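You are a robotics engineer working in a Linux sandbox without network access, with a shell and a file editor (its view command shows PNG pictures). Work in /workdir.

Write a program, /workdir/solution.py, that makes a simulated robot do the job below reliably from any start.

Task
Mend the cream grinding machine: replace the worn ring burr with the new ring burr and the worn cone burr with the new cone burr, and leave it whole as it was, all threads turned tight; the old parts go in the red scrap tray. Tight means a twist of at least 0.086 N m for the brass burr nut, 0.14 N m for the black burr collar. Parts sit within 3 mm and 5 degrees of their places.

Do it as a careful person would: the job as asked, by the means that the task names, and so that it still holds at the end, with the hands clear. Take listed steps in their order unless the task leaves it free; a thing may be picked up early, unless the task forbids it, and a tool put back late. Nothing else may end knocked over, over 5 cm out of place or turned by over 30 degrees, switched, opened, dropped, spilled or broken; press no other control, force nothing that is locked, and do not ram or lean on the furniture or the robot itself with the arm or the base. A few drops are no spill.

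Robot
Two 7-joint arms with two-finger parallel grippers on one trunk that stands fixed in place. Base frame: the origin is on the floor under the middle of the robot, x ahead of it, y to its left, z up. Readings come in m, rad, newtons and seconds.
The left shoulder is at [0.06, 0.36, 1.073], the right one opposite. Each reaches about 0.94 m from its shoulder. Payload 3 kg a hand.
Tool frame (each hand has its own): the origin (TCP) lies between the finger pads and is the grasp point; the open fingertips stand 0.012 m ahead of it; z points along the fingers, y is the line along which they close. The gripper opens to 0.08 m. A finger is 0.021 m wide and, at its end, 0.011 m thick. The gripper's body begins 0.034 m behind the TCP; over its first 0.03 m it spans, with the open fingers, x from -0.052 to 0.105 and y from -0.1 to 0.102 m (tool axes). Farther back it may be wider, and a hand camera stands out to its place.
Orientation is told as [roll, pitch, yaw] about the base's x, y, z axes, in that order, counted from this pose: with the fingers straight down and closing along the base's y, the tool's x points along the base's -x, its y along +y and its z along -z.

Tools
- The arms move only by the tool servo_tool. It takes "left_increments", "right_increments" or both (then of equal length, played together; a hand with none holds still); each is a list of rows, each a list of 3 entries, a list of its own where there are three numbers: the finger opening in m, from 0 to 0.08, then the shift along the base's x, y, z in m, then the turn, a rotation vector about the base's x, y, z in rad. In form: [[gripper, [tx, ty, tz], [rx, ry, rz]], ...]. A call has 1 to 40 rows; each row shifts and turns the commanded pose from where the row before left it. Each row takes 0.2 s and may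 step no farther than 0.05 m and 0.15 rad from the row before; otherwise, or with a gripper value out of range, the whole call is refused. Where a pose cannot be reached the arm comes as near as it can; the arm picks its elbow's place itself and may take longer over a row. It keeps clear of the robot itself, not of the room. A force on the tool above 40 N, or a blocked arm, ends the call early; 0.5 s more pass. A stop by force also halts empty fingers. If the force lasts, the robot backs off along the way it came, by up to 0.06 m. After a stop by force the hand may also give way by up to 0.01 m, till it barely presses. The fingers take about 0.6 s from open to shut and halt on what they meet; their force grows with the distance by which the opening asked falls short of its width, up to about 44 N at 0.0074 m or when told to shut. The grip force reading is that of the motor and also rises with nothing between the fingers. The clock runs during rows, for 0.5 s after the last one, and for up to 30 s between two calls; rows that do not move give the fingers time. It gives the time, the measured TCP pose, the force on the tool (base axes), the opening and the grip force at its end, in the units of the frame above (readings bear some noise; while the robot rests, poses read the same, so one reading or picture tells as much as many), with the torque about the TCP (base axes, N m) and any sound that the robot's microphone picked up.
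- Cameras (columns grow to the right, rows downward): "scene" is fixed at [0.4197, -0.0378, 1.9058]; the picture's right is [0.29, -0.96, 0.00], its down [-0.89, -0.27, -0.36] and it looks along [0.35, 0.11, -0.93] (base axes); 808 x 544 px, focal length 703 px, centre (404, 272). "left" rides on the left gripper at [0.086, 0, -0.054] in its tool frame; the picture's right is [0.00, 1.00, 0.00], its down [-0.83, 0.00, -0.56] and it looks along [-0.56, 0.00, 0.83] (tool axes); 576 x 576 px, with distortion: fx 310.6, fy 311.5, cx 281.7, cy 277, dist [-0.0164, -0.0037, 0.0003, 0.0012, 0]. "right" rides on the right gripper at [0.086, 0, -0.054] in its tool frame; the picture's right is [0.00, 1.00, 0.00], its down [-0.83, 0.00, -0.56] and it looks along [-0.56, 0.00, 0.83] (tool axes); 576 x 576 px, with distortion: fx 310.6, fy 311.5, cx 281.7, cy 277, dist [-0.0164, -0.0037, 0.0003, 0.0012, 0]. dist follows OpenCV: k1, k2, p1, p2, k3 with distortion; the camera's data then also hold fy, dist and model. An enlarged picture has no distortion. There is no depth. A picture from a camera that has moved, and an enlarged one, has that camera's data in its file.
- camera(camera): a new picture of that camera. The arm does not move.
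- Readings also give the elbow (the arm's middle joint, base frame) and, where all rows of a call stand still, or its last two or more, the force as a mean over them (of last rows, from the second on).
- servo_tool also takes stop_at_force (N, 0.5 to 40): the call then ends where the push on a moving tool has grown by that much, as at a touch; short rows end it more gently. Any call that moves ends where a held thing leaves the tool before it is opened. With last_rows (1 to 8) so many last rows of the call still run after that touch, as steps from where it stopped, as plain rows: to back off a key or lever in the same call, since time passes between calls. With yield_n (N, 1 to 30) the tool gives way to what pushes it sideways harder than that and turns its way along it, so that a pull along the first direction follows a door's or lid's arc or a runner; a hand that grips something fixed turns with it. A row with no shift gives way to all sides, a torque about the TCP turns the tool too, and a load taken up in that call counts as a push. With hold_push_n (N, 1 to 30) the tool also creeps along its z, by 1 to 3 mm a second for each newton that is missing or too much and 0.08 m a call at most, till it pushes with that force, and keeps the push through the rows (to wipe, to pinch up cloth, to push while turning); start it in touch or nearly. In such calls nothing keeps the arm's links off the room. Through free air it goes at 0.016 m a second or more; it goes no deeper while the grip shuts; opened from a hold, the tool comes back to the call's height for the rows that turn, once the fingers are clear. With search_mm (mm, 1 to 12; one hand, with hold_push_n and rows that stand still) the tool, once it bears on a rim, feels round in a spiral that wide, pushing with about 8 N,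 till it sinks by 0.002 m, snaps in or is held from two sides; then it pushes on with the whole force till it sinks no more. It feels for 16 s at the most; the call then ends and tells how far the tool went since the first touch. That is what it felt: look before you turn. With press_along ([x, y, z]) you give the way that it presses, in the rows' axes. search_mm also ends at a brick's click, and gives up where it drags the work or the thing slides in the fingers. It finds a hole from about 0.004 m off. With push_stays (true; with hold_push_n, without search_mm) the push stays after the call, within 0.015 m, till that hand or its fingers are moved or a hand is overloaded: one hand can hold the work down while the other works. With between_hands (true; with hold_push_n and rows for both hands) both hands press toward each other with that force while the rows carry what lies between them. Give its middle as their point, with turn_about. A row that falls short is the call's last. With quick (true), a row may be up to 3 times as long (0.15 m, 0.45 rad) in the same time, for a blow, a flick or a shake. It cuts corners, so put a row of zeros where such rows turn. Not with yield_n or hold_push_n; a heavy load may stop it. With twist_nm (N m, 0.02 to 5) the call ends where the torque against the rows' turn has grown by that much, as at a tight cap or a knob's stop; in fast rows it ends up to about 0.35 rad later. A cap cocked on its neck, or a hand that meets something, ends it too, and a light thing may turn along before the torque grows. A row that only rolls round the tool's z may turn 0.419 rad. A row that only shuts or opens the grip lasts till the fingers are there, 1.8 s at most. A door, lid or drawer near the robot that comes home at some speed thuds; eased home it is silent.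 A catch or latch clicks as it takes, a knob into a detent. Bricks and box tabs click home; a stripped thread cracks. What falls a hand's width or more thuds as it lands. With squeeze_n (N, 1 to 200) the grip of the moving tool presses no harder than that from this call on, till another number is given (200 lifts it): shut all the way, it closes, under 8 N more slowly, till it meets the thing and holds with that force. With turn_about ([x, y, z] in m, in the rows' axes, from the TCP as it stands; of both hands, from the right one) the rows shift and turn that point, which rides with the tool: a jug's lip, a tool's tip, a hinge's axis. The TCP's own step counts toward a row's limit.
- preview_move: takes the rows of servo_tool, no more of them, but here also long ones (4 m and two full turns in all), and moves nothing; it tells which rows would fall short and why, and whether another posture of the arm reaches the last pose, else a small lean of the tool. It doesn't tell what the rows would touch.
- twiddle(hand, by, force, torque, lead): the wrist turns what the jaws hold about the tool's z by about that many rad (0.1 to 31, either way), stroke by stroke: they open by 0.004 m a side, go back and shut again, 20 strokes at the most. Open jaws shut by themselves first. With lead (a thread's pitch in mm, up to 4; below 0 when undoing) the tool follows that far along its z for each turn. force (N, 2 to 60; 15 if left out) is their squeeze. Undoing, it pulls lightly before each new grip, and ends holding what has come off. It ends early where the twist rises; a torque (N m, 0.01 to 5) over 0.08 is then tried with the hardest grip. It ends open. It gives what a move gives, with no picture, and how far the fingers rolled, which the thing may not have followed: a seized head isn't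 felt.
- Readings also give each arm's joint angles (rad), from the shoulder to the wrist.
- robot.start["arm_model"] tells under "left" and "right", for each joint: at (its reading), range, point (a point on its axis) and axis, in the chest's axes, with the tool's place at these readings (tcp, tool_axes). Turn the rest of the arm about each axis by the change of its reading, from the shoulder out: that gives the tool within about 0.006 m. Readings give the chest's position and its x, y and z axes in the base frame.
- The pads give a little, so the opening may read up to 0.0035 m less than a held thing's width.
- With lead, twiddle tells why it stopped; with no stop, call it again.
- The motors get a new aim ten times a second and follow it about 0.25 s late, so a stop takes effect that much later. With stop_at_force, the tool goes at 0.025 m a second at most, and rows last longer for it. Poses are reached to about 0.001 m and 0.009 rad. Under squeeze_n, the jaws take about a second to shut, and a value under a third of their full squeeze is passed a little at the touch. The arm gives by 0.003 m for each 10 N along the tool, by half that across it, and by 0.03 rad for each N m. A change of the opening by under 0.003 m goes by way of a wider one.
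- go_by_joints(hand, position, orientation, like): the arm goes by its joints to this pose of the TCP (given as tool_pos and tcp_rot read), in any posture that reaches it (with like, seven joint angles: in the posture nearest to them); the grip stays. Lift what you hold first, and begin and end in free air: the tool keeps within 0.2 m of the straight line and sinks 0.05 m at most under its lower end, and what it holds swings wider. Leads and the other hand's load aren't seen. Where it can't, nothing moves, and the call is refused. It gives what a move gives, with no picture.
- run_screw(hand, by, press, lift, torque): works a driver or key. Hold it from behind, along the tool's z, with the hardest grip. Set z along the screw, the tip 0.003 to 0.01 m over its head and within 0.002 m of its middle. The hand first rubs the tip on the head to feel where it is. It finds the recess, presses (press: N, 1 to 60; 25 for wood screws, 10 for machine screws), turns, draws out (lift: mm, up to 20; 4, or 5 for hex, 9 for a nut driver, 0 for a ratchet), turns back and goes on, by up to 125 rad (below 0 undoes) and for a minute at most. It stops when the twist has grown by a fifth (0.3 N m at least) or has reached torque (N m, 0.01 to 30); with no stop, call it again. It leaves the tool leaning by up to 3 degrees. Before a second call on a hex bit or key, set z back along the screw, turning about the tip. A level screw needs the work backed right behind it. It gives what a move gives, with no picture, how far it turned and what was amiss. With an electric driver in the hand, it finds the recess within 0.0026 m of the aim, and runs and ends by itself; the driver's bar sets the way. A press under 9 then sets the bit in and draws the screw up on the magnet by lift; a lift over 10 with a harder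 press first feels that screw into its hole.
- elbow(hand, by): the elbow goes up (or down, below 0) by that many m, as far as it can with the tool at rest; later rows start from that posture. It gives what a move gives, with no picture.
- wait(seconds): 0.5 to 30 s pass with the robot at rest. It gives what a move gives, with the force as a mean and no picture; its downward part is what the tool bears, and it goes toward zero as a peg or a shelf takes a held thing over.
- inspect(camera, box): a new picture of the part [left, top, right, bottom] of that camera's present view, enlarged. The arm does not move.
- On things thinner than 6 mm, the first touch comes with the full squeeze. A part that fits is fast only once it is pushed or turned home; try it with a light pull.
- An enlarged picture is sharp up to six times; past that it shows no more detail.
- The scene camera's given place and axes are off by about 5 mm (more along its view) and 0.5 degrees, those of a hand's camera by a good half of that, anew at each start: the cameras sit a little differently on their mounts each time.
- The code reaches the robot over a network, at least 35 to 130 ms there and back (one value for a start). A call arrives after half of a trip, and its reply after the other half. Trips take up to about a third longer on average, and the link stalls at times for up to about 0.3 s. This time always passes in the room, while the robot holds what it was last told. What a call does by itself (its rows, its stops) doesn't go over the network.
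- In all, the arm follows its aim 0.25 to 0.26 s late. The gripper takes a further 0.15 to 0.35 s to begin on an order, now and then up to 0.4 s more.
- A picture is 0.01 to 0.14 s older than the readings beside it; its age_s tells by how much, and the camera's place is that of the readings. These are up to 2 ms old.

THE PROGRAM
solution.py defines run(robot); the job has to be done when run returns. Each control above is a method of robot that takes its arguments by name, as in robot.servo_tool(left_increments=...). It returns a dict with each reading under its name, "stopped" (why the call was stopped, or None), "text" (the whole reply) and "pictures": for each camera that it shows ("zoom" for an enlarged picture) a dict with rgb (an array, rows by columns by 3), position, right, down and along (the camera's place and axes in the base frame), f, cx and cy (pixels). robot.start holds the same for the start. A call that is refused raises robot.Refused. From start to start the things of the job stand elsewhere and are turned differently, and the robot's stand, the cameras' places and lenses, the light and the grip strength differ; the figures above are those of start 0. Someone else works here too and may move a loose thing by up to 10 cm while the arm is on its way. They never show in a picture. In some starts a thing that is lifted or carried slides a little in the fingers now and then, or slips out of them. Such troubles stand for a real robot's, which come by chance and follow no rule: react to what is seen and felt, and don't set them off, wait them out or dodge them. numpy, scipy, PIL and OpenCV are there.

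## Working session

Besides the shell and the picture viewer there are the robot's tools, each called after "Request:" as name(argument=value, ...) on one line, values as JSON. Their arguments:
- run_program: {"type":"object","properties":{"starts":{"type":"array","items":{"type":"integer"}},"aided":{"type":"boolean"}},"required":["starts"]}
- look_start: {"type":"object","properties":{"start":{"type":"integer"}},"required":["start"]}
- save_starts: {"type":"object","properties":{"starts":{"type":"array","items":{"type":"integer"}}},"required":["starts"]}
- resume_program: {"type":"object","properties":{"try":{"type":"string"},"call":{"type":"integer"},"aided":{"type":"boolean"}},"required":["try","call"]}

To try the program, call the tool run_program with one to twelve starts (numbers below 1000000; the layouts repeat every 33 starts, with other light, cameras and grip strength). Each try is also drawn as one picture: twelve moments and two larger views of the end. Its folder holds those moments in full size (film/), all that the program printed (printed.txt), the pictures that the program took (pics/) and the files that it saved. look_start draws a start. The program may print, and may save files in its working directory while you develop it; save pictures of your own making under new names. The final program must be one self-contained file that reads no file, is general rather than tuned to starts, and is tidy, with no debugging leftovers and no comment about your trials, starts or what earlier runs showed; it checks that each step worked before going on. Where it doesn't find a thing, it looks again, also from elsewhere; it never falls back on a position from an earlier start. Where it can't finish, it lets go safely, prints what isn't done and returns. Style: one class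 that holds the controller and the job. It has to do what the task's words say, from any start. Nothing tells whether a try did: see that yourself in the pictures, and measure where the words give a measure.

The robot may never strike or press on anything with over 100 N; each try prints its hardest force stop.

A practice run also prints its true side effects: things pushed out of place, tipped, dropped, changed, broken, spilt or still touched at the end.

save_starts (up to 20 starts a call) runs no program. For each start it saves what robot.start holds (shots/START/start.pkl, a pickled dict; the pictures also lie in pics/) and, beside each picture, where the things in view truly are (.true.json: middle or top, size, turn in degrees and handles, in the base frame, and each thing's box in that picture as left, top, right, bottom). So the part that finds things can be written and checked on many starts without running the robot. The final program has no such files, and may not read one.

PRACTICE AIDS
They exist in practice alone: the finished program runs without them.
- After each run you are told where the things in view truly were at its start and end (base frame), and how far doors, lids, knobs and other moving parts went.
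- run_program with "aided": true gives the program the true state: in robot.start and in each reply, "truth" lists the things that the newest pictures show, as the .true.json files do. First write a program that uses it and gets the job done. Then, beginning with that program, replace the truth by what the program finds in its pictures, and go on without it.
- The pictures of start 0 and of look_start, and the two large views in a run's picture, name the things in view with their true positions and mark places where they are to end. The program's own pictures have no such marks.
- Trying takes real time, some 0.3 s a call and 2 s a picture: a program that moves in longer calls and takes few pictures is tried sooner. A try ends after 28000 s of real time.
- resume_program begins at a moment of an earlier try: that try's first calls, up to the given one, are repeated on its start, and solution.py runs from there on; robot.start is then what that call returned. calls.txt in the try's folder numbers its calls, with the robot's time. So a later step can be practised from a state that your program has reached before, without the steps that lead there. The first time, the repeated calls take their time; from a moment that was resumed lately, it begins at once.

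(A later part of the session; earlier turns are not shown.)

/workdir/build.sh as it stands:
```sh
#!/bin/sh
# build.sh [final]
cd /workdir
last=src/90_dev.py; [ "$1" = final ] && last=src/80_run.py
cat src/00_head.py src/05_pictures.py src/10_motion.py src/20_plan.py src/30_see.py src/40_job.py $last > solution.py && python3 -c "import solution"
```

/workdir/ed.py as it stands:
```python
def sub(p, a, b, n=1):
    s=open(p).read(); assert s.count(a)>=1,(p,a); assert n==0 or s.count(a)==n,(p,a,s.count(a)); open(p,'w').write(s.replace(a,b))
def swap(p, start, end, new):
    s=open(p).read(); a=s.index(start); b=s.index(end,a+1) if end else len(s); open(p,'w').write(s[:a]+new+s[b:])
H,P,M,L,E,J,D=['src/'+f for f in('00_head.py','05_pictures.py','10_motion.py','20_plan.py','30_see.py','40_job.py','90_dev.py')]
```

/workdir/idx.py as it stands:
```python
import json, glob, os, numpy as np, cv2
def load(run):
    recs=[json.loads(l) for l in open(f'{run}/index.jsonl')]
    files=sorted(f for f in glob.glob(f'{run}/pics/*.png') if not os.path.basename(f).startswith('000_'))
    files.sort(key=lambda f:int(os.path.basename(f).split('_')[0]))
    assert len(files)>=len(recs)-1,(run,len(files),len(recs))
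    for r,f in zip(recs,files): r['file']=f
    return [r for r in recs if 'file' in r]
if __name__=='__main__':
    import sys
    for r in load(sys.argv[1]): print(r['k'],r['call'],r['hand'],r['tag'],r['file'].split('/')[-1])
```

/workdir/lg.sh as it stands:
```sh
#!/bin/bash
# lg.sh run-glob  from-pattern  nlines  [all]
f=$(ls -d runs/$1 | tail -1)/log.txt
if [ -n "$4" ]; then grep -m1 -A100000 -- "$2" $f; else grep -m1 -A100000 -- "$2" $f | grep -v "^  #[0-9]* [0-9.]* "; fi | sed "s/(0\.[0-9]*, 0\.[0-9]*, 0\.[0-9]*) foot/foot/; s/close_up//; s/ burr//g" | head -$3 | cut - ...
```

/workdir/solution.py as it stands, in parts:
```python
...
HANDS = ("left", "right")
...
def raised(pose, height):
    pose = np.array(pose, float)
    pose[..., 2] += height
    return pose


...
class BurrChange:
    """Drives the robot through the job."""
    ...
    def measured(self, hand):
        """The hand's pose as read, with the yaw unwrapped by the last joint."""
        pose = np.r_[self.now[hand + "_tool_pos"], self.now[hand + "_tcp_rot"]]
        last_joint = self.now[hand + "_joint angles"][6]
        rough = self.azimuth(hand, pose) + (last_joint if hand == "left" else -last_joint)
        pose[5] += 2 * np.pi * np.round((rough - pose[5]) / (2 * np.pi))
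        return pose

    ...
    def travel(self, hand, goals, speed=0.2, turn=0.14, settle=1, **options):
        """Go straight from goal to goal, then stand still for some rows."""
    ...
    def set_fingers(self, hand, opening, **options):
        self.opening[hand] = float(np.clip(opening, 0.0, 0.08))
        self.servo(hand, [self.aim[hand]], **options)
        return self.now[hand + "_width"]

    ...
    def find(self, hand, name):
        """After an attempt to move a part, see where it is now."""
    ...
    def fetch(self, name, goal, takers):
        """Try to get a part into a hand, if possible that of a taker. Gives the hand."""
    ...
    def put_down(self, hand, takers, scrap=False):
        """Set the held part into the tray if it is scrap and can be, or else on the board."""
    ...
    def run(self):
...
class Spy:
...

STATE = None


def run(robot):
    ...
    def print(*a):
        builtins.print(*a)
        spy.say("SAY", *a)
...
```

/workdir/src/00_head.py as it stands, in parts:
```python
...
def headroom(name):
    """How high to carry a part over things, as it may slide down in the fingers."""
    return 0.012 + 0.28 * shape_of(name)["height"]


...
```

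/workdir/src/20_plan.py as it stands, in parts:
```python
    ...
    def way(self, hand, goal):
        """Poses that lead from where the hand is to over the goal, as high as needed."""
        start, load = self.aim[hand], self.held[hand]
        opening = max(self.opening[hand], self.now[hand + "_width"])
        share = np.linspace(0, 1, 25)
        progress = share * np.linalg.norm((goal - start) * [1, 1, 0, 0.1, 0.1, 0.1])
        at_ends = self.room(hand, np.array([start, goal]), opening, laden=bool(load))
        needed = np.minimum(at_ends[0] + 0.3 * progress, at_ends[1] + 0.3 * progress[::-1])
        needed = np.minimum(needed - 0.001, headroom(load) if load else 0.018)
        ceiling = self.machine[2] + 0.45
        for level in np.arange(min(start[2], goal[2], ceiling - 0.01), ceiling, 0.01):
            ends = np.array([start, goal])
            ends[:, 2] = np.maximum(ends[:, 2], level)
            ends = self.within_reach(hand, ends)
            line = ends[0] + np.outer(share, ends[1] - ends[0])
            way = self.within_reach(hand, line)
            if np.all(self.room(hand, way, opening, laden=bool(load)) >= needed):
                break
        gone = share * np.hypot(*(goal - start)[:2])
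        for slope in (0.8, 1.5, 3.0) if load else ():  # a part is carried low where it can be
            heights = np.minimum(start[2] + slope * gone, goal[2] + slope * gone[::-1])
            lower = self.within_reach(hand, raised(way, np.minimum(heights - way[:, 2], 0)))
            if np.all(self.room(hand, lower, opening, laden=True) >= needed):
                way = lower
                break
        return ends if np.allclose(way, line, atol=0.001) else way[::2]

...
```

```bash
cd /workdir && cat > x24.py <<'EOF'


# practice harness: the fingers open now and then in mid-carry, to exercise the recovery
plain_servo = BurrChange.servo


def servo(self, hand, poses, **options):
    if not hasattr(self, "dice"):
        self.dice = np.random.default_rng(int(self.robot.start["pictures"]["scene"]["rgb"].sum()))
        self.drops = 0
    callers = [f.name for f in traceback.extract_stack()[-4:-1]]
    chance = 0.25 if callers[1:] == ["go", "travel"] and len(poses) > 4 else 0.08 if callers[1:] == ["pick", "travel"] \
        else 0.15 if callers == ["fit", "roll", "travel"] and len(poses) > 4 else 0.0
    if self.held[hand] and self.drops < 4 and self.opening[hand] == 0 and self.now[hand + "_width"] > 0.01 and chance and self.dice.random() < chance:
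        k = int(self.dice.integers(1, len(poses)))
        self.drops += 1
        stop = plain_servo(self, hand, poses[:max(k - 2, 1)], **options)
        if stop:
            return stop
        self.opening[hand] = min(self.now[hand + "_width"] + 0.008, 0.08)
        plain_servo(self, hand, poses[max(k - 2, 1):k + 2])
        self.set_fingers(hand, 0.0)
        self.servo(hand, [self.aim[hand]] * 3)
        print("DROPPED", self.held[hand], self.aim[hand][:3] - self.machine)
        return "the held thing left the tool"
    return plain_servo(self, hand, poses, **options)


BurrChange.servo = servo
EOF
sh build.sh && timeout 500 python3 plantest.py 0 1 2 6 12 15 21 27 32 2>&1 | cut -c1-330; cat x24.py >> solution.py; python3 -c "import solution"
```

```text
0 [0.763 0.06 ] ['left'] 4.9s [('stage', [-0.08, -0.16, -1.4]), ('worn ring', [-0.001, -0.038, 0.0, -0.15, 1.191]), ('stage', [-0.09, -0.14, 0.55]), ('worn cone', [-0.011, 0.027, 0.0, -0.15, 0.053])] 
      [('new cone', {'l': (0.022, [0.0, 0.0]), 'r': (0.011, [0.0, -0.2])}), ('new ring', {'l': (0.022, [0.0, 0.0])})]
1 [0.713 0.01 ] ['left', 'right'] 8.6s [('worn ring', [0.0, -0.036, 0.0, 0.0, -1.538]), ('worn cone', [0.0, 0.027, 0.0, 0.0, 1.462])] 
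      [('new cone', {'l': (0.02, [0.0, 0.7]), 'r': (0.021, [0.0, 0.7])}), ('new ring', {'l': (0.022, [0.0, 0.0])})]
2 [0.763 0.06 ] ['left'] 6.2s [('stage', [-0.08, -0.16, -1.4]), ('worn ring', [-0.001, -0.038, 0.0, -0.15, 1.191]), ('stage', [-0.09, -0.14, 0.55]), ('worn cone', [-0.011, 0.027, 0.0, -0.15, 0.053])] 
      [('new cone', {'l': (0.022, [0.0, 0.0]), 'r': (0.004, [0.0, -0.4])}), ('new ring', {'l': (0.003, [0.0, -0.4])})]
6 [ 0.763 -0.04 ] ['right'] 7.4s [('worn ring', [-0.0, -0.038, 0.0, -0.15, 1.31]), ('worn cone', [-0.018, 0.027, 0.0, 0.0, -0.068])] 
      [('new cone', {'l': (0.004, [0.0, -0.4])}), ('over', [-0.05, 0.12], {'r': (0.017, [0.0, 0.0])}), ('new ring', {'l': (0.022, [0.0, 0.0]), 'r': (-0.005, [0.0, 0.6])})]
12 [0.713 0.06 ] ['left', 'right'] 6.9s [('worn ring', [0.0, 0.036, 0.0, 0.0, 1.536]), ('worn cone', [0.0, -0.027, 0.0, 0.0, 1.457])] 
      [('new cone', {'l': (0.022, [0.0, 0.0]), 'r': (0.002, [0.0, 0.5])}), ('new ring', {'l': (0.022, [0.0, -0.5]), 'r': (0.022, [0.0, -0.5])})]
15 [0.713 0.01 ] ['left', 'right'] 11.3s [('worn ring', [0.0, -0.036, 0.0, 0.0, -1.538]), ('worn cone', [0.0, 0.027, 0.0, 0.0, 1.462])] 
      [('new cone', {'l': (-0.014, [0.0, 0.6]), 'r': (-0.006, [0.0, -0.5])}), ('new ring', {'l': (0.022, [0.0, 0.0]), 'r': (0.022, [0.0, 0.0])})]
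21 [0.713 0.01 ] ['left', 'right'] 7.7s [('worn ring', [0.0, -0.036, 0.0, 0.0, -1.539]), ('worn cone', [0.0, 0.027, 0.0, 0.0, 1.462])] 
      [('new cone', {'l': (0.013, [0.0, 0.0]), 'r': (0.012, [0.0, 0.0])}), ('new ring', {})]
27 [0.713 0.01 ] ['left', 'right'] 6.5s [('worn ring', [0.0, -0.036, 0.0, 0.0, -1.538]), ('worn cone', [0.0, 0.027, 0.0, 0.0, 1.462])] 
      [('new cone', {'l': (0.008, [0.0, -0.3]), 'r': (0.005, [0.0, -0.4])}), ('new ring', {'l': (0.022, [0.0, 0.0]), 'r': (0.009, [0.0, -0.3])})]
32 [ 0.763 -0.04 ] ['right'] 7.5s [('worn ring', [-0.0, -0.038, 0.0, -0.15, 1.31]), ('worn cone', [-0.018, 0.027, 0.0, 0.0, -0.068])] 
      [('new cone', {'l': (0.005, [0.0, -0.3])}), ('over', [-0.05, 0.12], {'r': (0.017, [0.0, 0.0])}), ('new ring', {'l': (0.022, [0.0, 0.0])}), ('over', [-0.09, 0.16], {'r': (0.022, [0.0, 0.0])})]
```

Request:
run_program(starts=[331,332,336,337,341,342,345,346,351,355,357,362], aided=true)

```text
start 331: the program ran to its end; ended at 931 s after 554 calls; force stops 0; side effects: sg ring worn was dropped, not set down; sg cone worn was dropped, not set down; picture: runs/028_start331/film.png
truly, at the start (base frame, m): new cone burr middle [0.568, 0.128, 0.759], turned -32.0 degrees; new ring burr middle [0.727, 0.151, 0.764], turned -79.0 degrees; bean hopper middle [0.713, 0.01, 0.923], turned -90.0 degrees; black burr collar middle [0.713, 0.01, 0.885], turned -90.0 degrees; walnut hopper lid middle [0.713, 0.01, 0.955], turned -90.0 degrees; scrap top [0.808, -0.235, 0.756], turned -90.0 degrees; cream grinding machine middle [0.695, 0.01, 0.826], turned -90.0 degrees
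truly, at the end (base frame, m): bean hopper middle [0.712, 0.01, 0.923], turned -91.0 degrees; black burr collar middle [0.713, 0.01, 0.885], turned -164.0 degrees; walnut hopper lid middle [0.712, 0.01, 0.955], turned -91.0 degrees; worn ring burr middle [0.79, -0.226, 0.768], turned 54.0 degrees; worn cone burr middle [0.81, -0.274, 0.768], turned 163.0 degrees; scrap top [0.808, -0.235, 0.756], turned -90.0 degrees
DROPPED collar [-0.0697 -0.2378  0.1163]
the collar slipped out of the right hand
DROPPED worn ring [ 0.0604 -0.1764  0.1569]
the worn ring slipped out of the right hand
DROPPED worn ring [ 0.0501 -0.1417  0.0558]
the worn ring slipped out of the right hand
DROPPED worn ring [ 0.0839 -0.2464  0.2159]
the worn ring slipped out of the right hand
the worn cone slipped out of the right hand
the nut holds against a twist of 0.11 N m or more
the collar holds against a twist of 0.17 N m or more
the machine is mended

start 332: the program ran to its end; ended at 957 s after 565 calls; force stops 0; side effects: none; picture: runs/028_start332/film.png
truly, at the start (base frame, m): new cone burr middle [0.649, 0.266, 0.764], turned -123.0 degrees; new ring burr middle [0.756, 0.156, 0.764], turned 102.0 degrees; bean hopper middle [0.763, 0.06, 0.923], turned -90.0 degrees; black burr collar middle [0.763, 0.06, 0.885], turned -90.0 degrees; walnut hopper lid middle [0.763, 0.06, 0.955], turned -90.0 degrees; scrap top [0.858, -0.185, 0.756], turned -90.0 degrees
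truly, at the end (base frame, m): bean hopper middle [0.763, 0.06, 0.923], turned -89.0 degrees; black burr collar middle [0.763, 0.06, 0.885], turned 20.0 degrees; walnut hopper lid middle [0.763, 0.06, 0.955], turned -89.0 degrees; worn ring burr middle [0.858, -0.223, 0.768], turned -120.0 degrees; worn cone burr middle [0.851, -0.157, 0.768], turned -59.0 degrees; scrap top [0.858, -0.185, 0.756], turned -90.0 degrees
DROPPED nut [-0.0499  0.0952  0.1248]
the nut slipped out of the left hand
the nut holds against a twist of 0.11 N m or more
DROPPED new ring [-0.0268  0.1132  0.0602]
the new ring slipped out of the left hand
DROPPED new ring [-0.0351  0.1225  0.0579]
the new ring slipped out of the left hand
DROPPED collar [0.     0.     0.2036]
the collar slipped out of the left hand
the collar holds against a twist of 0.17 N m or more
the machine is mended

start 336: the program ran to its end; ended at 1214 s after 717 calls; force stops 0; side effects: none; picture: runs/028_start336/film.png
truly, at the start (base frame, m): new cone burr middle [0.833, 0.067, 0.764], turned 75.0 degrees; new ring burr middle [0.732, 0.213, 0.764], turned -129.0 degrees; bean hopper middle [0.763, -0.04, 0.923], turned -90.0 degrees; black burr collar middle [0.763, -0.04, 0.885], turned -90.0 degrees; walnut hopper lid middle [0.763, -0.04, 0.955], turned -90.0 degrees; scrap top [0.858, -0.285, 0.756], turned -90.0 degrees
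truly, at the end (base frame, m): bean hopper middle [0.763, -0.041, 0.923], turned -64.0 degrees; black burr collar middle [0.763, -0.041, 0.885], turned 112.0 degrees; walnut hopper lid middle [0.763, -0.041, 0.955], turned -64.0 degrees; worn ring burr middle [0.859, -0.325, 0.768], turned -40.0 degrees; worn cone burr middle [0.843, -0.259, 0.768], turned -120.0 degrees; scrap top [0.858, -0.285, 0.756], turned -90.0 degrees
DROPPED hopper [-0.0431 -0.1119  0.1732]
the hopper slipped out of the right hand
DROPPED new cone [-0.0998  0.0849  0.0563]
the new cone slipped out of the right hand
DROPPED new cone [-0.0405 -0.3117  0.0679]
the new cone slipped out of the right hand
DROPPED nut [-0.1107 -0.2407  0.0451]
the nut slipped out of the right hand
the nut holds against a twist of 0.11 N m or more
the collar holds against a twist of 0.17 N m or more
the machine is mended

start 337: the program ran to its end; ended at 1057 s after 591 calls; force stops 0; side effects: none; picture: runs/028_start337/film.png
truly, at the start (base frame, m): new cone burr middle [0.7, 0.257, 0.764], turned -103.0 degrees; new ring burr middle [0.836, 0.172, 0.764], turned -38.0 degrees; bean hopper middle [0.713, 0.01, 0.923], turned -90.0 degrees; black burr collar middle [0.713, 0.01, 0.885], turned -90.0 degrees; walnut hopper lid middle [0.713, 0.01, 0.955], turned -90.0 degrees; scrap top [0.808, -0.235, 0.756], turned -90.0 degrees
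truly, at the end (base frame, m): bean hopper middle [0.713, 0.01, 0.923], turned -148.0 degrees; black burr collar middle [0.713, 0.01, 0.885], turned 76.0 degrees; walnut hopper lid middle [0.713, 0.01, 0.955], turned -148.0 degrees; worn ring burr middle [0.809, -0.2, 0.768], turned -35.0 degrees; worn cone burr middle [0.807, -0.261, 0.768], turned 153.0 degrees; scrap top [0.808, -0.235, 0.756], turned -90.0 degrees
DROPPED hopper [-0.0269 -0.0703  0.233 ]
the hopper slipped out of the right hand
DROPPED new cone [-0.0029  0.0618  0.1926]
the new cone slipped out of the left hand
the nut holds against a twist of 0.11 N m or more
DROPPED new ring [0.1261 0.1627 0.0519]
the new ring slipped out of the left hand
DROPPED new ring [0.0504 0.1565 0.0739]
the new ring slipped out of the left hand
the collar holds against a twist of 0.17 N m or more
the machine is mended

start 341: the program ran to its end; ended at 1844 s after 821 calls; force stops 0; side effects: none; picture: runs/028_start341/film.png
truly, at the start (base frame, m): new cone burr middle [0.596, 0.075, 0.764], turned 108.0 degrees; new ring burr middle [0.688, 0.149, 0.764], turned 8.0 degrees; bean hopper middle [0.713, -0.09, 0.923], turned -90.0 degrees; black burr collar middle [0.713, -0.09, 0.885], turned -90.0 degrees; walnut hopper lid middle [0.713, -0.09, 0.955], turned -90.0 degrees; scrap top [0.808, -0.335, 0.756], turned -90.0 degrees
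truly, at the end (base frame, m): bean hopper middle [0.713, -0.091, 0.923], turned -90.0 degrees; black burr collar middle [0.713, -0.09, 0.885], turned 11.0 degrees; walnut hopper lid middle [0.713, -0.091, 0.955], turned -90.0 degrees; worn ring burr middle [0.808, -0.299, 0.768], turned 158.0 degrees; worn cone burr middle [0.806, -0.362, 0.768], turned -27.0 degrees; scrap top [0.808, -0.335, 0.756], turned -90.0 degrees
DROPPED nut [0.     0.     0.1813]
the nut slipped out of the left hand
the nut holds against a twist of 0.11 N m or more
DROPPED new ring [-0.0086  0.0808  0.1858]
the new ring slipped out of the left hand
DROPPED new ring [-0.0169  0.1367  0.0832]
the new ring slipped out of the left hand
DROPPED new ring [-0.0192  0.3144  0.0582]
the new ring slipped out of the left hand
the collar holds against a twist of 0.17 N m or more
the machine is mended

start 342: the program ran to its end; ended at 865 s after 511 calls; force stops 0; side effects: none; picture: runs/028_start342/film.png
truly, at the start (base frame, m): new cone burr middle [0.668, 0.245, 0.764], turned -105.0 degrees; new ring burr middle [0.568, 0.239, 0.76], turned 64.0 degrees; bean hopper middle [0.713, 0.06, 0.923], turned -90.0 degrees; black burr collar middle [0.713, 0.06, 0.885], turned -90.0 degrees; walnut hopper lid middle [0.713, 0.06, 0.955], turned -90.0 degrees; scrap top [0.808, -0.185, 0.756], turned -90.0 degrees; red scrap tray middle [0.808, -0.185, 0.765], turned -90.0 degrees; cream grinding machine middle [0.695, 0.059, 0.826], turned -90.0 degrees
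truly, at the end (base frame, m): bean hopper middle [0.714, 0.06, 0.923], turned -89.0 degrees; black burr collar middle [0.713, 0.06, 0.885], turned 111.0 degrees; walnut hopper lid middle [0.714, 0.06, 0.955], turned -89.0 degrees; worn ring burr middle [0.813, -0.161, 0.779], turned -5.0 degrees; worn cone burr middle [0.809, -0.225, 0.768], turned -27.0 degrees; scrap top [0.808, -0.185, 0.756], turned -90.0 degrees
DROPPED hopper [-0.0756 -0.1681  0.083 ]
the hopper slipped out of the right hand
DROPPED worn ring [ 0.0567 -0.1226  0.1445]
the worn ring slipped out of the right hand
the nut holds against a twist of 0.11 N m or more
the collar holds against a twist of 0.17 N m or more
the machine is mended

start 345: the program ran to its end; ended at 1070 s after 485 calls; force stops 0; side effects: sg collar on the floor; picture: runs/028_start345/film.png
truly, at the start (base frame, m): new cone burr middle [0.688, -0.08, 0.764], turned -74.0 degrees; new ring burr middle [0.647, 0.165, 0.764], turned -131.0 degrees; bean hopper middle [0.713, 0.01, 0.923], turned -90.0 degrees; black burr collar middle [0.713, 0.01, 0.885], turned -90.0 degrees; walnut hopper lid middle [0.713, 0.01, 0.955], turned -90.0 degrees; scrap top [0.808, -0.235, 0.756], turned -90.0 degrees; cream grinding machine middle [0.695, 0.009, 0.826], turned -90.0 degrees
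truly, at the end (base frame, m): new cone burr middle [0.713, 0.01, 0.879], turned -93.0 degrees; new ring burr middle [0.713, 0.009, 0.876], turned -111.0 degrees; bean hopper middle [0.637, -0.241, 0.783], turned -105.0 degrees; brass burr nut middle [0.713, 0.01, 0.899], turned -171.0 degrees; black burr collar middle [0.299, 0.178, 0.019], turned 41.0 degrees; walnut hopper lid middle [0.637, -0.241, 0.815], turned -105.0 degrees; worn ring burr middle [0.807, -0.273, 0.768], turned 152.0 degrees; worn cone burr middle [0.808, -0.209, 0.768], turned -36.0 degrees; scrap top [0.808, -0.235, 0.756], turned -90.0 degrees
DROPPED collar [ 0.065  -0.0977  0.204 ]
the collar slipped out of the right hand
the nut holds against a twist of 0.11 N m or more
DROPPED collar [-0.0562  0.169   0.1665]
the collar slipped out of the right hand
stopped: the collar is nowhere to be seen within reach
not done: the collar to the machine, the hopper to the machine

start 346: the program ran to its end; ended at 924 s after 562 calls; force stops 0; side effects: none; picture: runs/028_start346/film.png
truly, at the start (base frame, m): new cone burr middle [0.61, 0.107, 0.764], turned -24.0 degrees; new ring burr middle [0.695, 0.246, 0.764], turned 72.0 degrees; bean hopper middle [0.713, 0.01, 0.923], turned -90.0 degrees; black burr collar middle [0.713, 0.01, 0.885], turned -90.0 degrees; walnut hopper lid middle [0.713, 0.01, 0.955], turned -90.0 degrees; scrap top [0.808, -0.235, 0.756], turned -90.0 degrees
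truly, at the end (base frame, m): bean hopper middle [0.713, 0.01, 0.923], turned -91.0 degrees; black burr collar middle [0.713, 0.009, 0.885], turned -27.0 degrees; walnut hopper lid middle [0.713, 0.01, 0.955], turned -91.0 degrees; worn ring burr middle [0.808, -0.272, 0.768], turned 152.0 degrees; worn cone burr middle [0.808, -0.209, 0.768], turned -37.0 degrees; scrap top [0.808, -0.235, 0.756], turned -90.0 degrees
DROPPED nut [-0.0792  0.1358  0.1067]
the nut slipped out of the right hand
the nut holds against a twist of 0.11 N m or more
DROPPED new ring [-0.01    0.138   0.1327]
the new ring slipped out of the left hand
DROPPED collar [-0.085  -0.2978  0.0529]
the collar slipped out of the right hand
DROPPED collar [0.     0.     0.2036]
the collar slipped out of the right hand
the collar holds against a twist of 0.17 N m or more
the machine is mended

start 351: the program ran to its end; ended at 1472 s after 715 calls; force stops 0; side effects: none; picture: runs/028_start351/film.png
truly, at the start (base frame, m): new cone burr middle [0.587, 0.06, 0.764], turned -82.0 degrees; new ring burr middle [0.819, 0.008, 0.764], turned -33.0 degrees; bean hopper middle [0.713, 0.01, 0.923], turned -90.0 degrees; black burr collar middle [0.713, 0.01, 0.885], turned -90.0 degrees; walnut hopper lid middle [0.713, 0.01, 0.955], turned -90.0 degrees; scrap top [0.808, -0.235, 0.756], turned -90.0 degrees
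truly, at the end (base frame, m): bean hopper middle [0.714, 0.01, 0.923], turned -91.0 degrees; black burr collar middle [0.713, 0.01, 0.885], turned -116.0 degrees; walnut hopper lid middle [0.714, 0.01, 0.955], turned -91.0 degrees; worn ring burr middle [0.812, -0.194, 0.768], turned 107.0 degrees; worn cone burr middle [0.81, -0.262, 0.768], turned 151.0 degrees; scrap top [0.808, -0.235, 0.756], turned -90.0 degrees
DROPPED worn ring [ 0.0597 -0.1757  0.1566]
the worn ring slipped out of the right hand
DROPPED worn ring [ 0.0591 -0.1708  0.2035]
the worn ring slipped out of the right hand
the worn ring slipped out of the right hand
the nut slipped out of the right hand
the nut holds against a twist of 0.11 N m or more
DROPPED collar [0.     0.     0.2036]
the collar slipped out of the left hand
DROPPED collar [0.0033 0.0936 0.0638]
the collar slipped out of the left hand
the collar slipped out of the left hand
the collar holds against a twist of 0.17 N m or more
the machine is mended

start 355: the program ran to its end; ended at 904 s after 531 calls; force stops 0; side effects: none; picture: runs/028_start355/film.png
truly, at the start (base frame, m): new cone burr middle [0.608, 0.222, 0.764], turned 82.0 degrees; new ring burr middle [0.807, 0.173, 0.764], turned -14.0 degrees; bean hopper middle [0.713, 0.06, 0.923], turned -90.0 degrees; black burr collar middle [0.713, 0.06, 0.885], turned -90.0 degrees; walnut hopper lid middle [0.713, 0.06, 0.955], turned -90.0 degrees; scrap top [0.808, -0.185, 0.756], turned -90.0 degrees
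truly, at the end (base frame, m): bean hopper middle [0.713, 0.06, 0.923], turned -90.0 degrees; black burr collar middle [0.713, 0.06, 0.885], turned 33.0 degrees; walnut hopper lid middle [0.713, 0.06, 0.955], turned -90.0 degrees; worn ring burr middle [0.807, -0.148, 0.768], turned -34.0 degrees; worn cone burr middle [0.807, -0.212, 0.768], turned -40.0 degrees; scrap top [0.808, -0.185, 0.756], turned -90.0 degrees
the nut holds against a twist of 0.11 N m or more
DROPPED new ring [0.0488 0.0603 0.1949]
the new ring slipped out of the left hand
DROPPED new ring [-0.0508  0.1563  0.0676]
the new ring slipped out of the left hand
DROPPED collar [0.     0.     0.2036]
the collar slipped out of the right hand
the collar holds against a twist of 0.17 N m or more
the machine is mended

start 357: the program ran to its end; ended at 1035 s after 601 calls; force stops 0; side effects: none; picture: runs/028_start357/film.png
truly, at the start (base frame, m): new cone burr middle [0.665, 0.114, 0.764], turned 45.0 degrees; new ring burr middle [0.636, 0.254, 0.764], turned -81.0 degrees; bean hopper middle [0.713, 0.01, 0.923], turned -90.0 degrees; black burr collar middle [0.713, 0.01, 0.885], turned -90.0 degrees; walnut hopper lid middle [0.713, 0.01, 0.955], turned -90.0 degrees; scrap top [0.808, -0.235, 0.756], turned -90.0 degrees
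truly, at the end (base frame, m): bean hopper middle [0.713, 0.01, 0.923], turned -91.0 degrees; black burr collar middle [0.713, 0.01, 0.885], turned 49.0 degrees; walnut hopper lid middle [0.713, 0.01, 0.955], turned -91.0 degrees; worn ring burr middle [0.808, -0.199, 0.768], turned -35.0 degrees; worn cone burr middle [0.806, -0.261, 0.768], turned 151.0 degrees; scrap top [0.808, -0.235, 0.756], turned -90.0 degrees
DROPPED hopper [-0.0588 -0.1528  0.1054]
the hopper slipped out of the right hand
the nut holds against a twist of 0.11 N m or more
DROPPED new ring [-0.0776  0.2437  0.0537]
the new ring slipped out of the left hand
DROPPED collar [-0.0318 -0.143   0.1691]
the collar slipped out of the right hand
DROPPED collar [-0.039  -0.1383  0.1909]
the collar slipped out of the right hand
the collar holds against a twist of 0.17 N m or more
the machine is mended

start 362: the program ran to its end; ended at 1098 s after 612 calls; force stops 0; side effects: sg ring worn was dropped, not set down; picture: runs/028_start362/film.png
truly, at the start (base frame, m): new cone burr middle [0.806, 0.061, 0.764], turned 150.0 degrees; new ring burr middle [0.799, 0.177, 0.764], turned -113.0 degrees; bean hopper middle [0.763, -0.04, 0.923], turned -90.0 degrees; black burr collar middle [0.763, -0.04, 0.885], turned -90.0 degrees; walnut hopper lid middle [0.763, -0.04, 0.955], turned -90.0 degrees; scrap top [0.858, -0.285, 0.756], turned -90.0 degrees
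truly, at the end (base frame, m): bean hopper middle [0.763, -0.04, 0.923], turned -90.0 degrees; black burr collar middle [0.763, -0.04, 0.885], turned -5.0 degrees; walnut hopper lid middle [0.763, -0.04, 0.955], turned -90.0 degrees; worn ring burr middle [0.847, -0.256, 0.779], turned -136.0 degrees; worn cone burr middle [0.856, -0.321, 0.768], turned -29.0 degrees; scrap top [0.858, -0.285, 0.756], turned -90.0 degrees
DROPPED collar [-0.0735 -0.25    0.1059]
the collar slipped out of the right hand
DROPPED worn ring [ 0.0741 -0.2227  0.1169]
the worn ring slipped out of the right hand
DROPPED nut [-0.0376  0.0768  0.1733]
the nut slipped out of the right hand
the nut holds against a twist of 0.11 N m or more
DROPPED collar [-0.0632 -0.0564  0.1925]
the collar slipped out of the right hand
the collar holds against a twist of 0.17 N m or more
the machine is mended
```

```bash
cd /workdir; grep -n "held thing left" runs/028_*/log.txt | cut -c1-190; W=200 bash lg.sh 028_start331 "BEGIN bring worn cone" 22 all | cut -c1-200; grep -c leant runs/028_*/log.txt | tr '\n' ' '; grep -c "arm was blocked" runs/028_*/log.txt | tr '\n' ' '
```

```text
runs/028_start331/log.txt:415:  #261 453.2 move>put_down>set_down>go r n13 p[0.8092, -0.2719, 0.8863] e[-0.2, -0.1, 64.5] r[-0.002, 0.0, -1.299] F[0.9, 0.1, 0.4] T0.0 E[0.34, -0.25, 1.19] w0
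runs/028_start341/log.txt:990:  #550 1269.7 move>fetch>move>fetch>pick>close_on>grip>set_fingers l n1 p[0.6982, 0.0416, 0.7761] e[-1.4, -1.1, 0.2] r[-0.005, -0.602, -1.237] F[-0.03, -0.14, -
runs/028_start351/log.txt:416:  #200 389.7 move>fetch>pick r n4 p[0.7685, -0.0921, 0.7985] e[0.2, -0.1, -0.1] r[0.0, -0.302, 2.35] F[0.7, -0.7, -1.0] T0.03 E[0.38, -0.29, 1.12] w0.0 g20.5  s
runs/028_start351/log.txt:524:  #280 552.8 move>put_down>set_down>go r n36 p[0.6846, -0.0694, 0.9364] e[83.4, 232.9, 130.0] r[-0.005, 0.002, 3.056] F[1.1, 0.5, -0.5] T-0.01 E[0.29, -0.28, 1.
runs/028_start351/log.txt:1060:  #590 1265.6 move>fetch>pick l n4 p[0.645, 0.2015, 0.8268] e[3.6, -1.4, 10.9] r[-0.012, 0.895, 0.165] F[0.2, -0.1, 2.3] T-0.01 E[0.37, 0.28, 1.13] w0.0 g23.1 
BEGIN bring worn cone tray
BEGIN lift_off right worn cone
  #247 427.2 move>fetch>lift_off>place_machine>look_at_machine>set_fingers r n1 p[0.6001, 0.2128, 0.829] e[-0.1, -1.1, -2.5] r[0.0, -0.002, 0.85] F[-0.1, -0.13, -0.08] T0.04 E[0.26, -0.11, 1.14] w0.07
  #248 430.0 move>fetch>lift_off>place_machine>look_at_machine>go r n10 p[0.7118, 0.0105, 0.9421] e[-1.0, 0.5, -0.7] r[-0.001, -0.003, 0.504] F[0.37, -0.29, 0.24] T-0.04 E[0.28, -0.18, 1.24] w0.0799 g
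  #249 PIC 44 right zoom move>fetch>lift_off>place_machine>look_at_machine>
      locate ['seat', 'shaft', 'cone'] foot [0.7129 0.01   0.7517] moved [ 0.1 -0.  -0.1] lean 0.0 seen 0.83 [('worn cone', [0.713, 0.01, 0.879], 0.867, 0)]
    -> place_machine ['right'] None 0.0
  #250 432.2 move>fetch>lift_off>set_fingers r n1 p[0.7117, 0.0108, 0.9421] e[-1.1, 0.8, -0.7] r[-0.002, -0.004, 0.506] F[0.08, -0.01, -0.03] T-0.04 E[0.28, -0.18, 1.24] w0.04 g0.1  
  #251 433.5 move>fetch>lift_off>go r n3 p[0.7117, 0.0108, 0.9421] e[-1.2, 0.8, -0.7] r[-0.002, -0.004, 0.506] F[0.04, 0.22, -0.15] T-0.01 E[0.28, -0.18, 1.24] w0.04 g0.1  
  #252 434.5 move>fetch>lift_off>close_on>feel_down>home_in r n2 p[0.7117, 0.0108, 0.9421] e[-1.2, 0.8, -0.7] r[-0.002, -0.004, 0.506] F[-0.11, -0.09, -0.01] T0.01 E[0.28, -0.18, 1.24] w0.04 g0.0  
  #253 435.5 move>fetch>lift_off>close_on>feel_down>home_in>trim r n2 p[0.713, 0.0087, 0.943] e[-0.8, -0.6, -0.3] r[0.0, 0.005, 0.515] F[-0.1, 0.2, -0.6] T0.02 E[0.28, -0.18, 1.23] w0.04 g0.0  
  #254 436.5 move>fetch>lift_off>close_on>feel_down>home_in>trim r n2 p[0.7128, 0.0097, 0.9419] e[-0.9, -0.3, -1.2] r[0.0, 0.005, 0.515] F[-0.5, 0.0, -0.1] T0.0 E[0.28, -0.18, 1.23] w0.04 g0.0  
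  #255 438.5 move>fetch>lift_off>close_on>feel_down>feel r n7 p[0.7133, 0.0097, 0.9099] e[-0.4, -0.3, -0.1] r[0.0, 0.005, 0.513] F[0.0, 0.1, -0.6] T-0.01 E[0.29, -0.18, 1.22] w0.04 g0.0 {'stop_at_forc
  #256 439.5 move>fetch>lift_off>close_on>feel_down>trim r n2 p[0.7132, 0.01, 0.9089] e[-0.2, -0.2, -0.2] r[-0.001, -0.003, 0.515] F[-0.1, 0.8, 0.1] T0.01 E[0.29, -0.18, 1.22] w0.04 g0.0  
  #257 440.9 move>fetch>lift_off>close_on>feel_down>feel r n4 p[0.7128, 0.0097, 0.8923] e[-0.6, -0.5, -0.7] r[-0.001, -0.003, 0.515] F[-0.9, 0.1, -0.2] T0.02 E[0.29, -0.18, 1.22] w0.04 g0.1 {'stop_at_
  #258 442.3 move>fetch>lift_off>close_on>grip>set_fingers r n1 p[0.7127, 0.0099, 0.893] e[-0.7, -0.3, 0.0] r[-0.001, -0.005, 0.515] F[-0.15, -0.05, 0.74] T0.03 E[0.29, -0.18, 1.22] w0.0193 g29.9 {'sq
  #259 444.9 move>fetch>lift_off>feel r n10 p[0.7128, 0.0088, 0.9388] e[-0.6, -1.4, -1.0] r[-0.001, -0.003, 0.515] F[-0.2, 0.3, -0.5] T0.01 E[0.29, -0.19, 1.23] w0.0193 g30.1 {'stop_at_force': 12.0} 
BEGIN set_down right worn cone [ 0.8094 -0.2718  0.7818  0.      0.     -1.2965]
  #260 451.2 move>put_down>set_down>go r n15 p[0.8083, -0.2739, 0.9502] e[-1.1, -2.1, -1.6] r[-0.003, 0.0, -1.304] F[-1.3, 0.1, 0.2] T-0.02 E[0.33, -0.26, 1.22] w0.0188 g28.7   cpu2.7
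  #261 453.2 move>put_down>set_down>go r n13 p[0.8092, -0.2719, 0.8863] e[-0.2, -0.1, 64.5] r[-0.002, 0.0, -1.299] F[0.9, 0.1, 0.4] T0.0 E[0.34, -0.25, 1.19] w0.0104 g0.0  heard: thud | stopped in row
SAY the worn cone slipped out of the right hand
  #262 454.4 move>put_down>release>set_fingers r n1 p[0.8096, -0.2727, 0.885] e[0.4, -0.8, -1.3] r[-0.003, 0.0, -1.299] F[-0.24, -0.15, 0.0] T-0.06 E[0.34, -0.25, 1.19] w0.0218 g0.0  
runs/028_start331/log.txt:0 runs/028_start332/log.txt:0 runs/028_start336/log.txt:0 runs/028_start337/log.txt:0 runs/028_start341/log.txt:0 runs/028_start342/log.txt:0 runs/028_start345/log.txt:0 runs/028_start346/log.txt:0 runs/028_start351/log.txt:0 runs/028_start355/log.txt:0 runs/028_start357/log.txt:0 runs/028_start362/log.txt:0 runs/028_start331/log.txt:0 runs/028_start332/log.txt:0 runs/028_start336/log.txt:0 runs/028_start337/log.txt:0 runs/028_start341/log.txt:0 runs/028_start342/log.txt:0 runs/028_start345/log.txt:0 runs/028_start346/log.txt:0 runs/028_start351/log.txt:0 runs/028_start355/log.txt:0 runs/028_start357/log.txt:0 runs/028_start362/log.txt:0 
```

```bash
cd /workdir && W=180 bash lg.sh 028_start345 "DROPPED collar \[ 0.065" 400 | grep -v "PIC\|has_colour\|is_mist" | grep -i "collar" | head -40
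```

```text
SAY DROPPED collar [ 0.065  -0.0977  0.204 ]
SAY the collar slipped out of the right hand
BEGIN search collar [ 0.7781 -0.0867  0.752 ]
      locate ['collar'] foot [0.8842 0.161  0.7485] moved [ -4.5 -10.2  -3.4] lean 1.1 seen 0.25 
      locate ['collar'] foot [0.8682 0.1898 0.7705] moved [ 0.3  0.4 -0.2] lean 89.4 seen 0.38 
    -> look_at ['right', 'collar'] False
      locate ['collar'] foot [ 0.7533 -0.0611  0.7523] moved [-1.2  9.7  0.3] lean 0.8 seen 0.33 [('black collar', [0.765, -0.066, 0.782], 0.743, 90)]
      locate ['collar'] foot [ 0.7584 -0.0833  0.7772] moved [-0.8 -0.4  1.1] lean 83.9 seen 0.54 [('black collar', [0.765, -0.066, 0.782], 0.743, 90)]
    -> look_at ['right', 'collar'] False
      locate ['collar'] foot [ 0.7282 -0.0035  0.8615] moved [-13.3  -8.4  -2.5] lean 1.6 seen 0.27 
      locate ['collar'] foot [0.7183 0.0048 0.8801] moved [-0.  -0.1  0.1] lean 88.4 seen 0.37 
    -> look_at ['right', 'collar'] False
    -> spot_part ['right', 'collar'] False
      locate ['collar'] foot [ 0.8265 -0.0386  0.7529] moved [  4.3 -10.3   1. ] lean 3.7 seen 0.25 
      locate ['collar'] foot [ 0.8289 -0.0121  0.7706] moved [-0.3  0.5  0.5] lean 86.6 seen 0.45 
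    -> look_at ['left', 'collar'] False
      locate ['collar'] foot [ 0.862  -0.0466  0.7509] moved [-5.6  6.2 -1.1] lean 0.9 seen 0.21 
      locate ['collar'] foot [ 0.8444 -0.049   0.7677] moved [-0.   0.4  0.3] lean 87.5 seen 0.31 
    -> look_at ['left', 'collar'] False
      locate ['collar'] foot [0.6501 0.0512 0.7648] moved [ 2.6  4.  -0.2] lean 0.9 seen 0.33 
      locate ['collar'] foot [0.6555 0.0354 0.7922] moved [-2.7 -0.  -0.1] lean 112.4 seen 0.0 
    -> look_at ['left', 'collar'] False
    -> spot_part ['left', 'collar'] False
      locate ['collar'] foot [0.8298 0.0737 0.7526] moved [ 6.3 10.4  0.6] lean 2.5 seen 0.26 
      locate ['collar'] foot [0.8329 0.0501 0.7711] moved [ 0.2  0.3 -0.3] lean 91.6 seen 0.37 
    -> look_at ['right', 'collar'] False
      locate ['collar'] foot [ 0.7528 -0.0614  0.7517] moved [ 5.8 -4.6 -0.3] lean 3.2 seen 0.31 [('black collar', [0.765, -0.066, 0.782], 0.743, 90)]
      locate ['collar'] foot [ 0.7637 -0.0836  0.7779] moved [1.2 0.2 0.6] lean 88.8 seen 0.44 [('black collar', [0.765, -0.066, 0.782], 0.743, 90)]
    -> look_at ['right', 'collar'] False
      locate ['collar'] foot [ 0.4808 -0.1646  0.7402] moved [-0.5  8.2  0.2] lean 0.9 seen 0.19 
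      locate ['collar'] foot [ 0.4677 -0.1621  0.7677] moved [-0.2  1.1  0.2] lean 115.1 seen 0.39 
    -> look_at ['right', 'collar'] False
    -> spot_part ['right', 'collar'] False
      locate ['collar'] foot [ 0.7699 -0.0668  0.7524] moved [ 1.6 -1.   0.4] lean 2.3 seen 0.32 [('black collar', [0.765, -0.066, 0.782], 0.743, 90)]
      locate ['collar'] foot [ 0.762  -0.0479  0.7797] moved [0.2 0.2 0.7] lean 89.9 seen 0.84 [('black collar', [0.765, -0.066, 0.782], 0.743, 90)]
    -> look_at ['left', 'collar'] True
    -> spot_part ['left', 'collar'] True
    -> search ['collar'] None
BEGIN bring collar machine
BEGIN pick right collar pick_pose
```

```bash
cd /workdir && sh build.sh && cat > t33.py <<'EOF'
import sys, idx, numpy as np, solution as S, pickle, base64
np.set_printoptions(precision=3,suppress=True,linewidth=220)
r=idx.load('runs/028_start331')[44]
j=object.__new__(S.BurrChange); j.__dict__.update(pickle.loads(base64.b64decode(r['state'])))
j.fitted=[]; j.held['right']='worn cone'; j.in_hand['right']=(np.array([0,0,0.026]),np.array([0,0,-1.])); j.opening['right']=0
j.now={'right_width':0.019}; j.aim['right']=np.array([0.7134,0.0102,0.9398,0,0,0.515])
goal=np.array([0.8094,-0.2718,0.8218,0,0,-1.2965])
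room=j.room
def spy(*a,**k):
    x=room(*a,**k); print(a[1][:,2].round(3)[[0,-1]], (x*1000).round().astype(int)); return x
j.room=spy
print(j.way('right',goal)); print(j.loose)
EOF
python3 t33.py
```

```text
[0.94  0.822] [13 11]
[0.94  0.822] [13  8  6 18 21 24 21 19 25 34 42 51 51 50 55 58 51 43 37 31 26 21 17 14 11]
[0.94  0.832] [13  9  7 18 23 26 23 21 26 36 43 52 56 55 60 58 51 43 37 31 26 21 17 14 11]
[0.94  0.842] [13  9  7 18 25 27 26 24 28 37 45 54 61 60 64 58 51 43 37 31 26 21 17 14 11]
[0.94  0.852] [13  9  8 18 26 29 28 27 30 38 48 56 65 66 67 58 51 43 37 31 26 21 17 14 11]
[0.94  0.862] [13 10  8 18 28 30 31 29 33 40 49 58 67 71 67 58 51 43 37 31 26 21 17 14 11]
[0.94  0.872] [13 10  9 18 29 32 33 32 35 42 51 60 69 75 67 58 51 43 37 31 26 21 17 14 11]
[0.94  0.882] [13 11 10 19 30 34 36 35 38 44 53 62 71 75 67 58 51 43 37 31 26 21 17 14 11]
[0.94  0.892] [13 11 10 19 31 36 38 38 41 47 55 64 74 75 67 58 51 43 37 31 26 21 17 14 11]
[0.94  0.902] [13 11 11 20 31 37 41 40 44 50 57 66 76 75 67 58 51 43 37 31 26 21 17 14 11]
[0.94  0.912] [13 12 12 20 31 39 43 43 46 52 60 69 78 75 67 58 51 43 37 31 26 21 17 14 11]
[0.94  0.922] [13 12 13 21 32 41 46 46 49 55 63 71 81 75 67 58 51 43 37 31 26 21 17 14 11]
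[0.94  0.932] [13 13 13 21 33 43 48 49 52 58 66 74 83 76 67 59 51 44 37 31 26 22 18 15 12]
[0.942 0.942] [15 15 16 23 34 45 52 53 57 62 69 78 86 77 68 60 52 45 39 34 29 24 19 16 13]
[0.952 0.952] [25 25 26 31 39 50 61 63 66 71 77 85 88 79 70 63 55 48 41 35 29 25 21 17 15]
[0.94  0.822] [13 23 26 31 39 50 61 63 66 71 77 84 86 75 67 58 51 43 37 31 26 21 17 14 11]
[0.94  0.822] [13 25 26 31 39 50 61 63 66 71 77 85 88 79 70 63 55 48 37 31 26 21 17 14 11]
[0.94  0.822] [13 25 26 31 39 50 61 63 66 71 77 85 88 79 70 63 55 48 41 35 29 22 17 14 11]
[[ 0.713  0.01   0.952  0.     0.     0.515]
 [ 0.809 -0.272  0.952  0.     0.    -1.296]]
{'new ring': (array([0.727, 0.151, 0.752]), array([0., 0., 1.])), 'new cone': (array([0.575, 0.127, 0.748]), array([-0.637, -0.004,  0.771])), 'hopper': (array([ 0.65 , -0.16 ,  0.752]), array([0., 0., 1.])), 'collar': (array([ 0.654, -0.2  ,  0.782]), array([ 0.105, -0.994,  0.003])), 'worn ring': (array([ 0.79 , -0.227,  0.755]), array([0., 0., 1.])), 'nut': (array([0.601, 0.213, 0.752]), array([0., 0., 1.]))}
```

```bash
cd /workdir && cat > /tmp/e.py <<'EOF'
from ed import *
swap(L,'''        needed = np.minimum(at_ends[0] + 0.3''','''        ceiling =''','''
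        def is_free(way, growth):
            """Whether the room grows from what it is at the ends to what is wanted."""
            needed = np.min(at_ends + growth * np.c_[progress, progress[::-1]], 1) - 0.001
            needed = np.minimum(needed, headroom(load) if load else 0.018)
            return np.all(self.room(hand, way, opening, laden=bool(load)) >= needed)

''')
sub(L,'''            if np.all(self.room(hand, way, opening, laden=bool(load)) >= needed):
                break
        gone''','''            if is_free(way, 0.3):
                break
        gone''')
sub(L,'''            if np.all(self.room(hand, lower, opening, laden=True) >= needed):''','''            if is_free(lower, 0.1):''')
EOF
python3 /tmp/e.py; sh build.sh; python3 t33.py | tail -16 | cut -c1-120; python3 idx.py runs/028_start331 | sed -n 45,50p; cat x22.py | head -40
```

```text
[0.952 0.952] [25 25 26 31 39 50 61 63 66 71 77 85 88 79 70 63 55 48 41 35 29 25 21 17 15]
[0.94  0.822] [13 23 26 31 39 50 61 63 66 71 77 84 86 75 67 58 51 43 37 31 26 21 17 14 11]
[[ 0.713  0.01   0.94   0.     0.     0.515]
 [ 0.721 -0.013  0.952  0.     0.     0.364]
 [ 0.729 -0.037  0.952  0.     0.     0.213]
 [ 0.737 -0.06   0.952  0.     0.     0.062]
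 [ 0.745 -0.084  0.952  0.     0.    -0.089]
 [ 0.753 -0.107  0.952  0.     0.    -0.24 ]
 [ 0.761 -0.131  0.941  0.     0.    -0.391]
 [ 0.769 -0.154  0.921  0.     0.    -0.542]
 [ 0.777 -0.178  0.901  0.     0.    -0.693]
 [ 0.785 -0.201  0.881  0.     0.    -0.844]
 [ 0.793 -0.225  0.862  0.     0.    -0.995]
 [ 0.801 -0.248  0.842  0.     0.    -1.146]
 [ 0.809 -0.272  0.822  0.     0.    -1.296]]
{'new ring': (array([0.727, 0.151, 0.752]), array([0., 0., 1.])), 'new cone': (array([0.575, 0.127, 0.748]), array([-0.6
44 249 right move>fetch>lift_off>place_machine>look_at_machine>close_up 290_zoom.png
45 264 right move>find>search>spot_part>picture 306_right.png
46 265 right move>find>search>spot_part>look_at>close_up 307_zoom.png
47 269 left move>fetch>place_machine>look_at_machine>close_up 311_zoom.png
48 272 left move>fetch>pick>approach>look_at>close_up 314_zoom.png
49 287 left move>fit>look_in_hand>close_up 330_zoom.png


def mend(self):
    cone = [t for t in self.robot.start["truth"] if t["name"] == "new cone burr"][0]["centre"]
    plans = {(0.606, 0.157): "new ring", (0.672, 0.129): "hopper", (0.596, 0.075): "nut", (0.629, 0.177): "new cone",
             (0.631, 0.047): "collar", (0.75, 0.104): "nut", (0.7, 0.257): "hopper"}
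    name = plans[min(plans, key=lambda p: np.hypot(p[0] - cone[0], p[1] - cone[1]))]
    self.survey()
    for other in reversed(OLD_BUILD):
        if name.startswith("new") and other != "hopper":
            break
        self.bring(other, "tray" if other.startswith("worn") else "board")
        if other == name:
            break
    h = shape_of(name)["height"]
    pick_pose, pitches = self.pick_pose, self.righting_pitches

    def wrong_pose(hand, n):
        if n != name:
            return pick_pose(hand, n)
        foot, axis = self.loose[n]
        self.loose[n] = (foot + axis * h, -axis)
        try:
            return self.righting_pose(hand, n)
        finally:
            self.loose[n] = (foot, axis)

    def wrong_pitches(hand):
        foot, axis = self.in_hand[hand]
        self.in_hand[hand] = (foot, -axis)
        try:
            return pitches(hand)
        finally:
            self.in_hand[hand] = (foot, axis)

    for sign in (-1, 1):
        self.pick_pose, self.righting_pitches = (wrong_pose, wrong_pitches) if sign < 0 else (pick_pose, pitches)
        for _ in range(5):
            hand = self.fetch(name, "board", list(HANDS))
            if self.held[hand]:
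```

```bash
cd /workdir && cat > mkres.py <<'EOF'
# mkres.py run pic tailfile : dev build that begins with the state of a picture
import sys, idx, subprocess
subprocess.run(['sh','build.sh'])
r=idx.load('runs/'+sys.argv[1])[int(sys.argv[2])]
s=open('solution.py').read().replace('STATE = None\n','STATE = %r\n'%r['state'])
open('solution.py','w').write(s+open(sys.argv[3]).read())
EOF
cat > x25.py <<'EOF'


def mend(self):
    self.aim = {h: self.measured(h) for h in HANDS}
    self.opening = {h: self.now[h + "_width"] for h in HANDS}
    hand = self.fetch("worn cone", "tray", ["right"])
    self.travel(hand, raised(self.aim[hand], 0.06), 0.06)
    self.put_down(hand, ["right"], True)
    self.find(hand, "worn cone")
    raise RuntimeError("end of test")


BurrChange.mend = mend
EOF
python3 mkres.py 028_start331 47 x25.py; python3 -c "import solution"
```

```text
(no output)
```

Request:
resume_program(try="028_start331", call=265, aided=true)

```text
start 331: the program ran to its end; ended at 495 s after 23 calls; force stops 0; side effects: sg ring worn was dropped, not set down; picture: runs/029_start331/film.png
truly, at the start (base frame, m): new cone burr middle [0.568, 0.128, 0.759], turned -32.0 degrees; new ring burr middle [0.727, 0.151, 0.764], turned -79.0 degrees; bean hopper middle [0.713, 0.01, 0.923], turned -90.0 degrees; black burr collar middle [0.713, 0.01, 0.885], turned -90.0 degrees; walnut hopper lid middle [0.713, 0.01, 0.955], turned -90.0 degrees; scrap top [0.808, -0.235, 0.756], turned -90.0 degrees; cream grinding machine middle [0.695, 0.01, 0.826], turned -90.0 degrees
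truly, at the end (base frame, m): new cone burr middle [0.568, 0.128, 0.759], turned -31.0 degrees; new ring burr middle [0.727, 0.151, 0.764], turned -79.0 degrees; bean hopper middle [0.649, -0.16, 0.783], turned -84.0 degrees; brass burr nut middle [0.601, 0.212, 0.76], turned 21.0 degrees; black burr collar middle [0.67, -0.258, 0.771], turned 42.0 degrees; walnut hopper lid middle [0.649, -0.16, 0.815], turned -84.0 degrees; worn ring burr middle [0.791, -0.227, 0.768], turned 57.0 degrees; worn cone burr middle [0.809, -0.272, 0.768], turned -73.0 degrees; scrap top [0.808, -0.235, 0.756], turned -90.0 degrees
stopped: end of test
not done: the new cone to the machine, the nut to the machine, the new ring to the machine, the collar to the machine, the hopper to the machine
```

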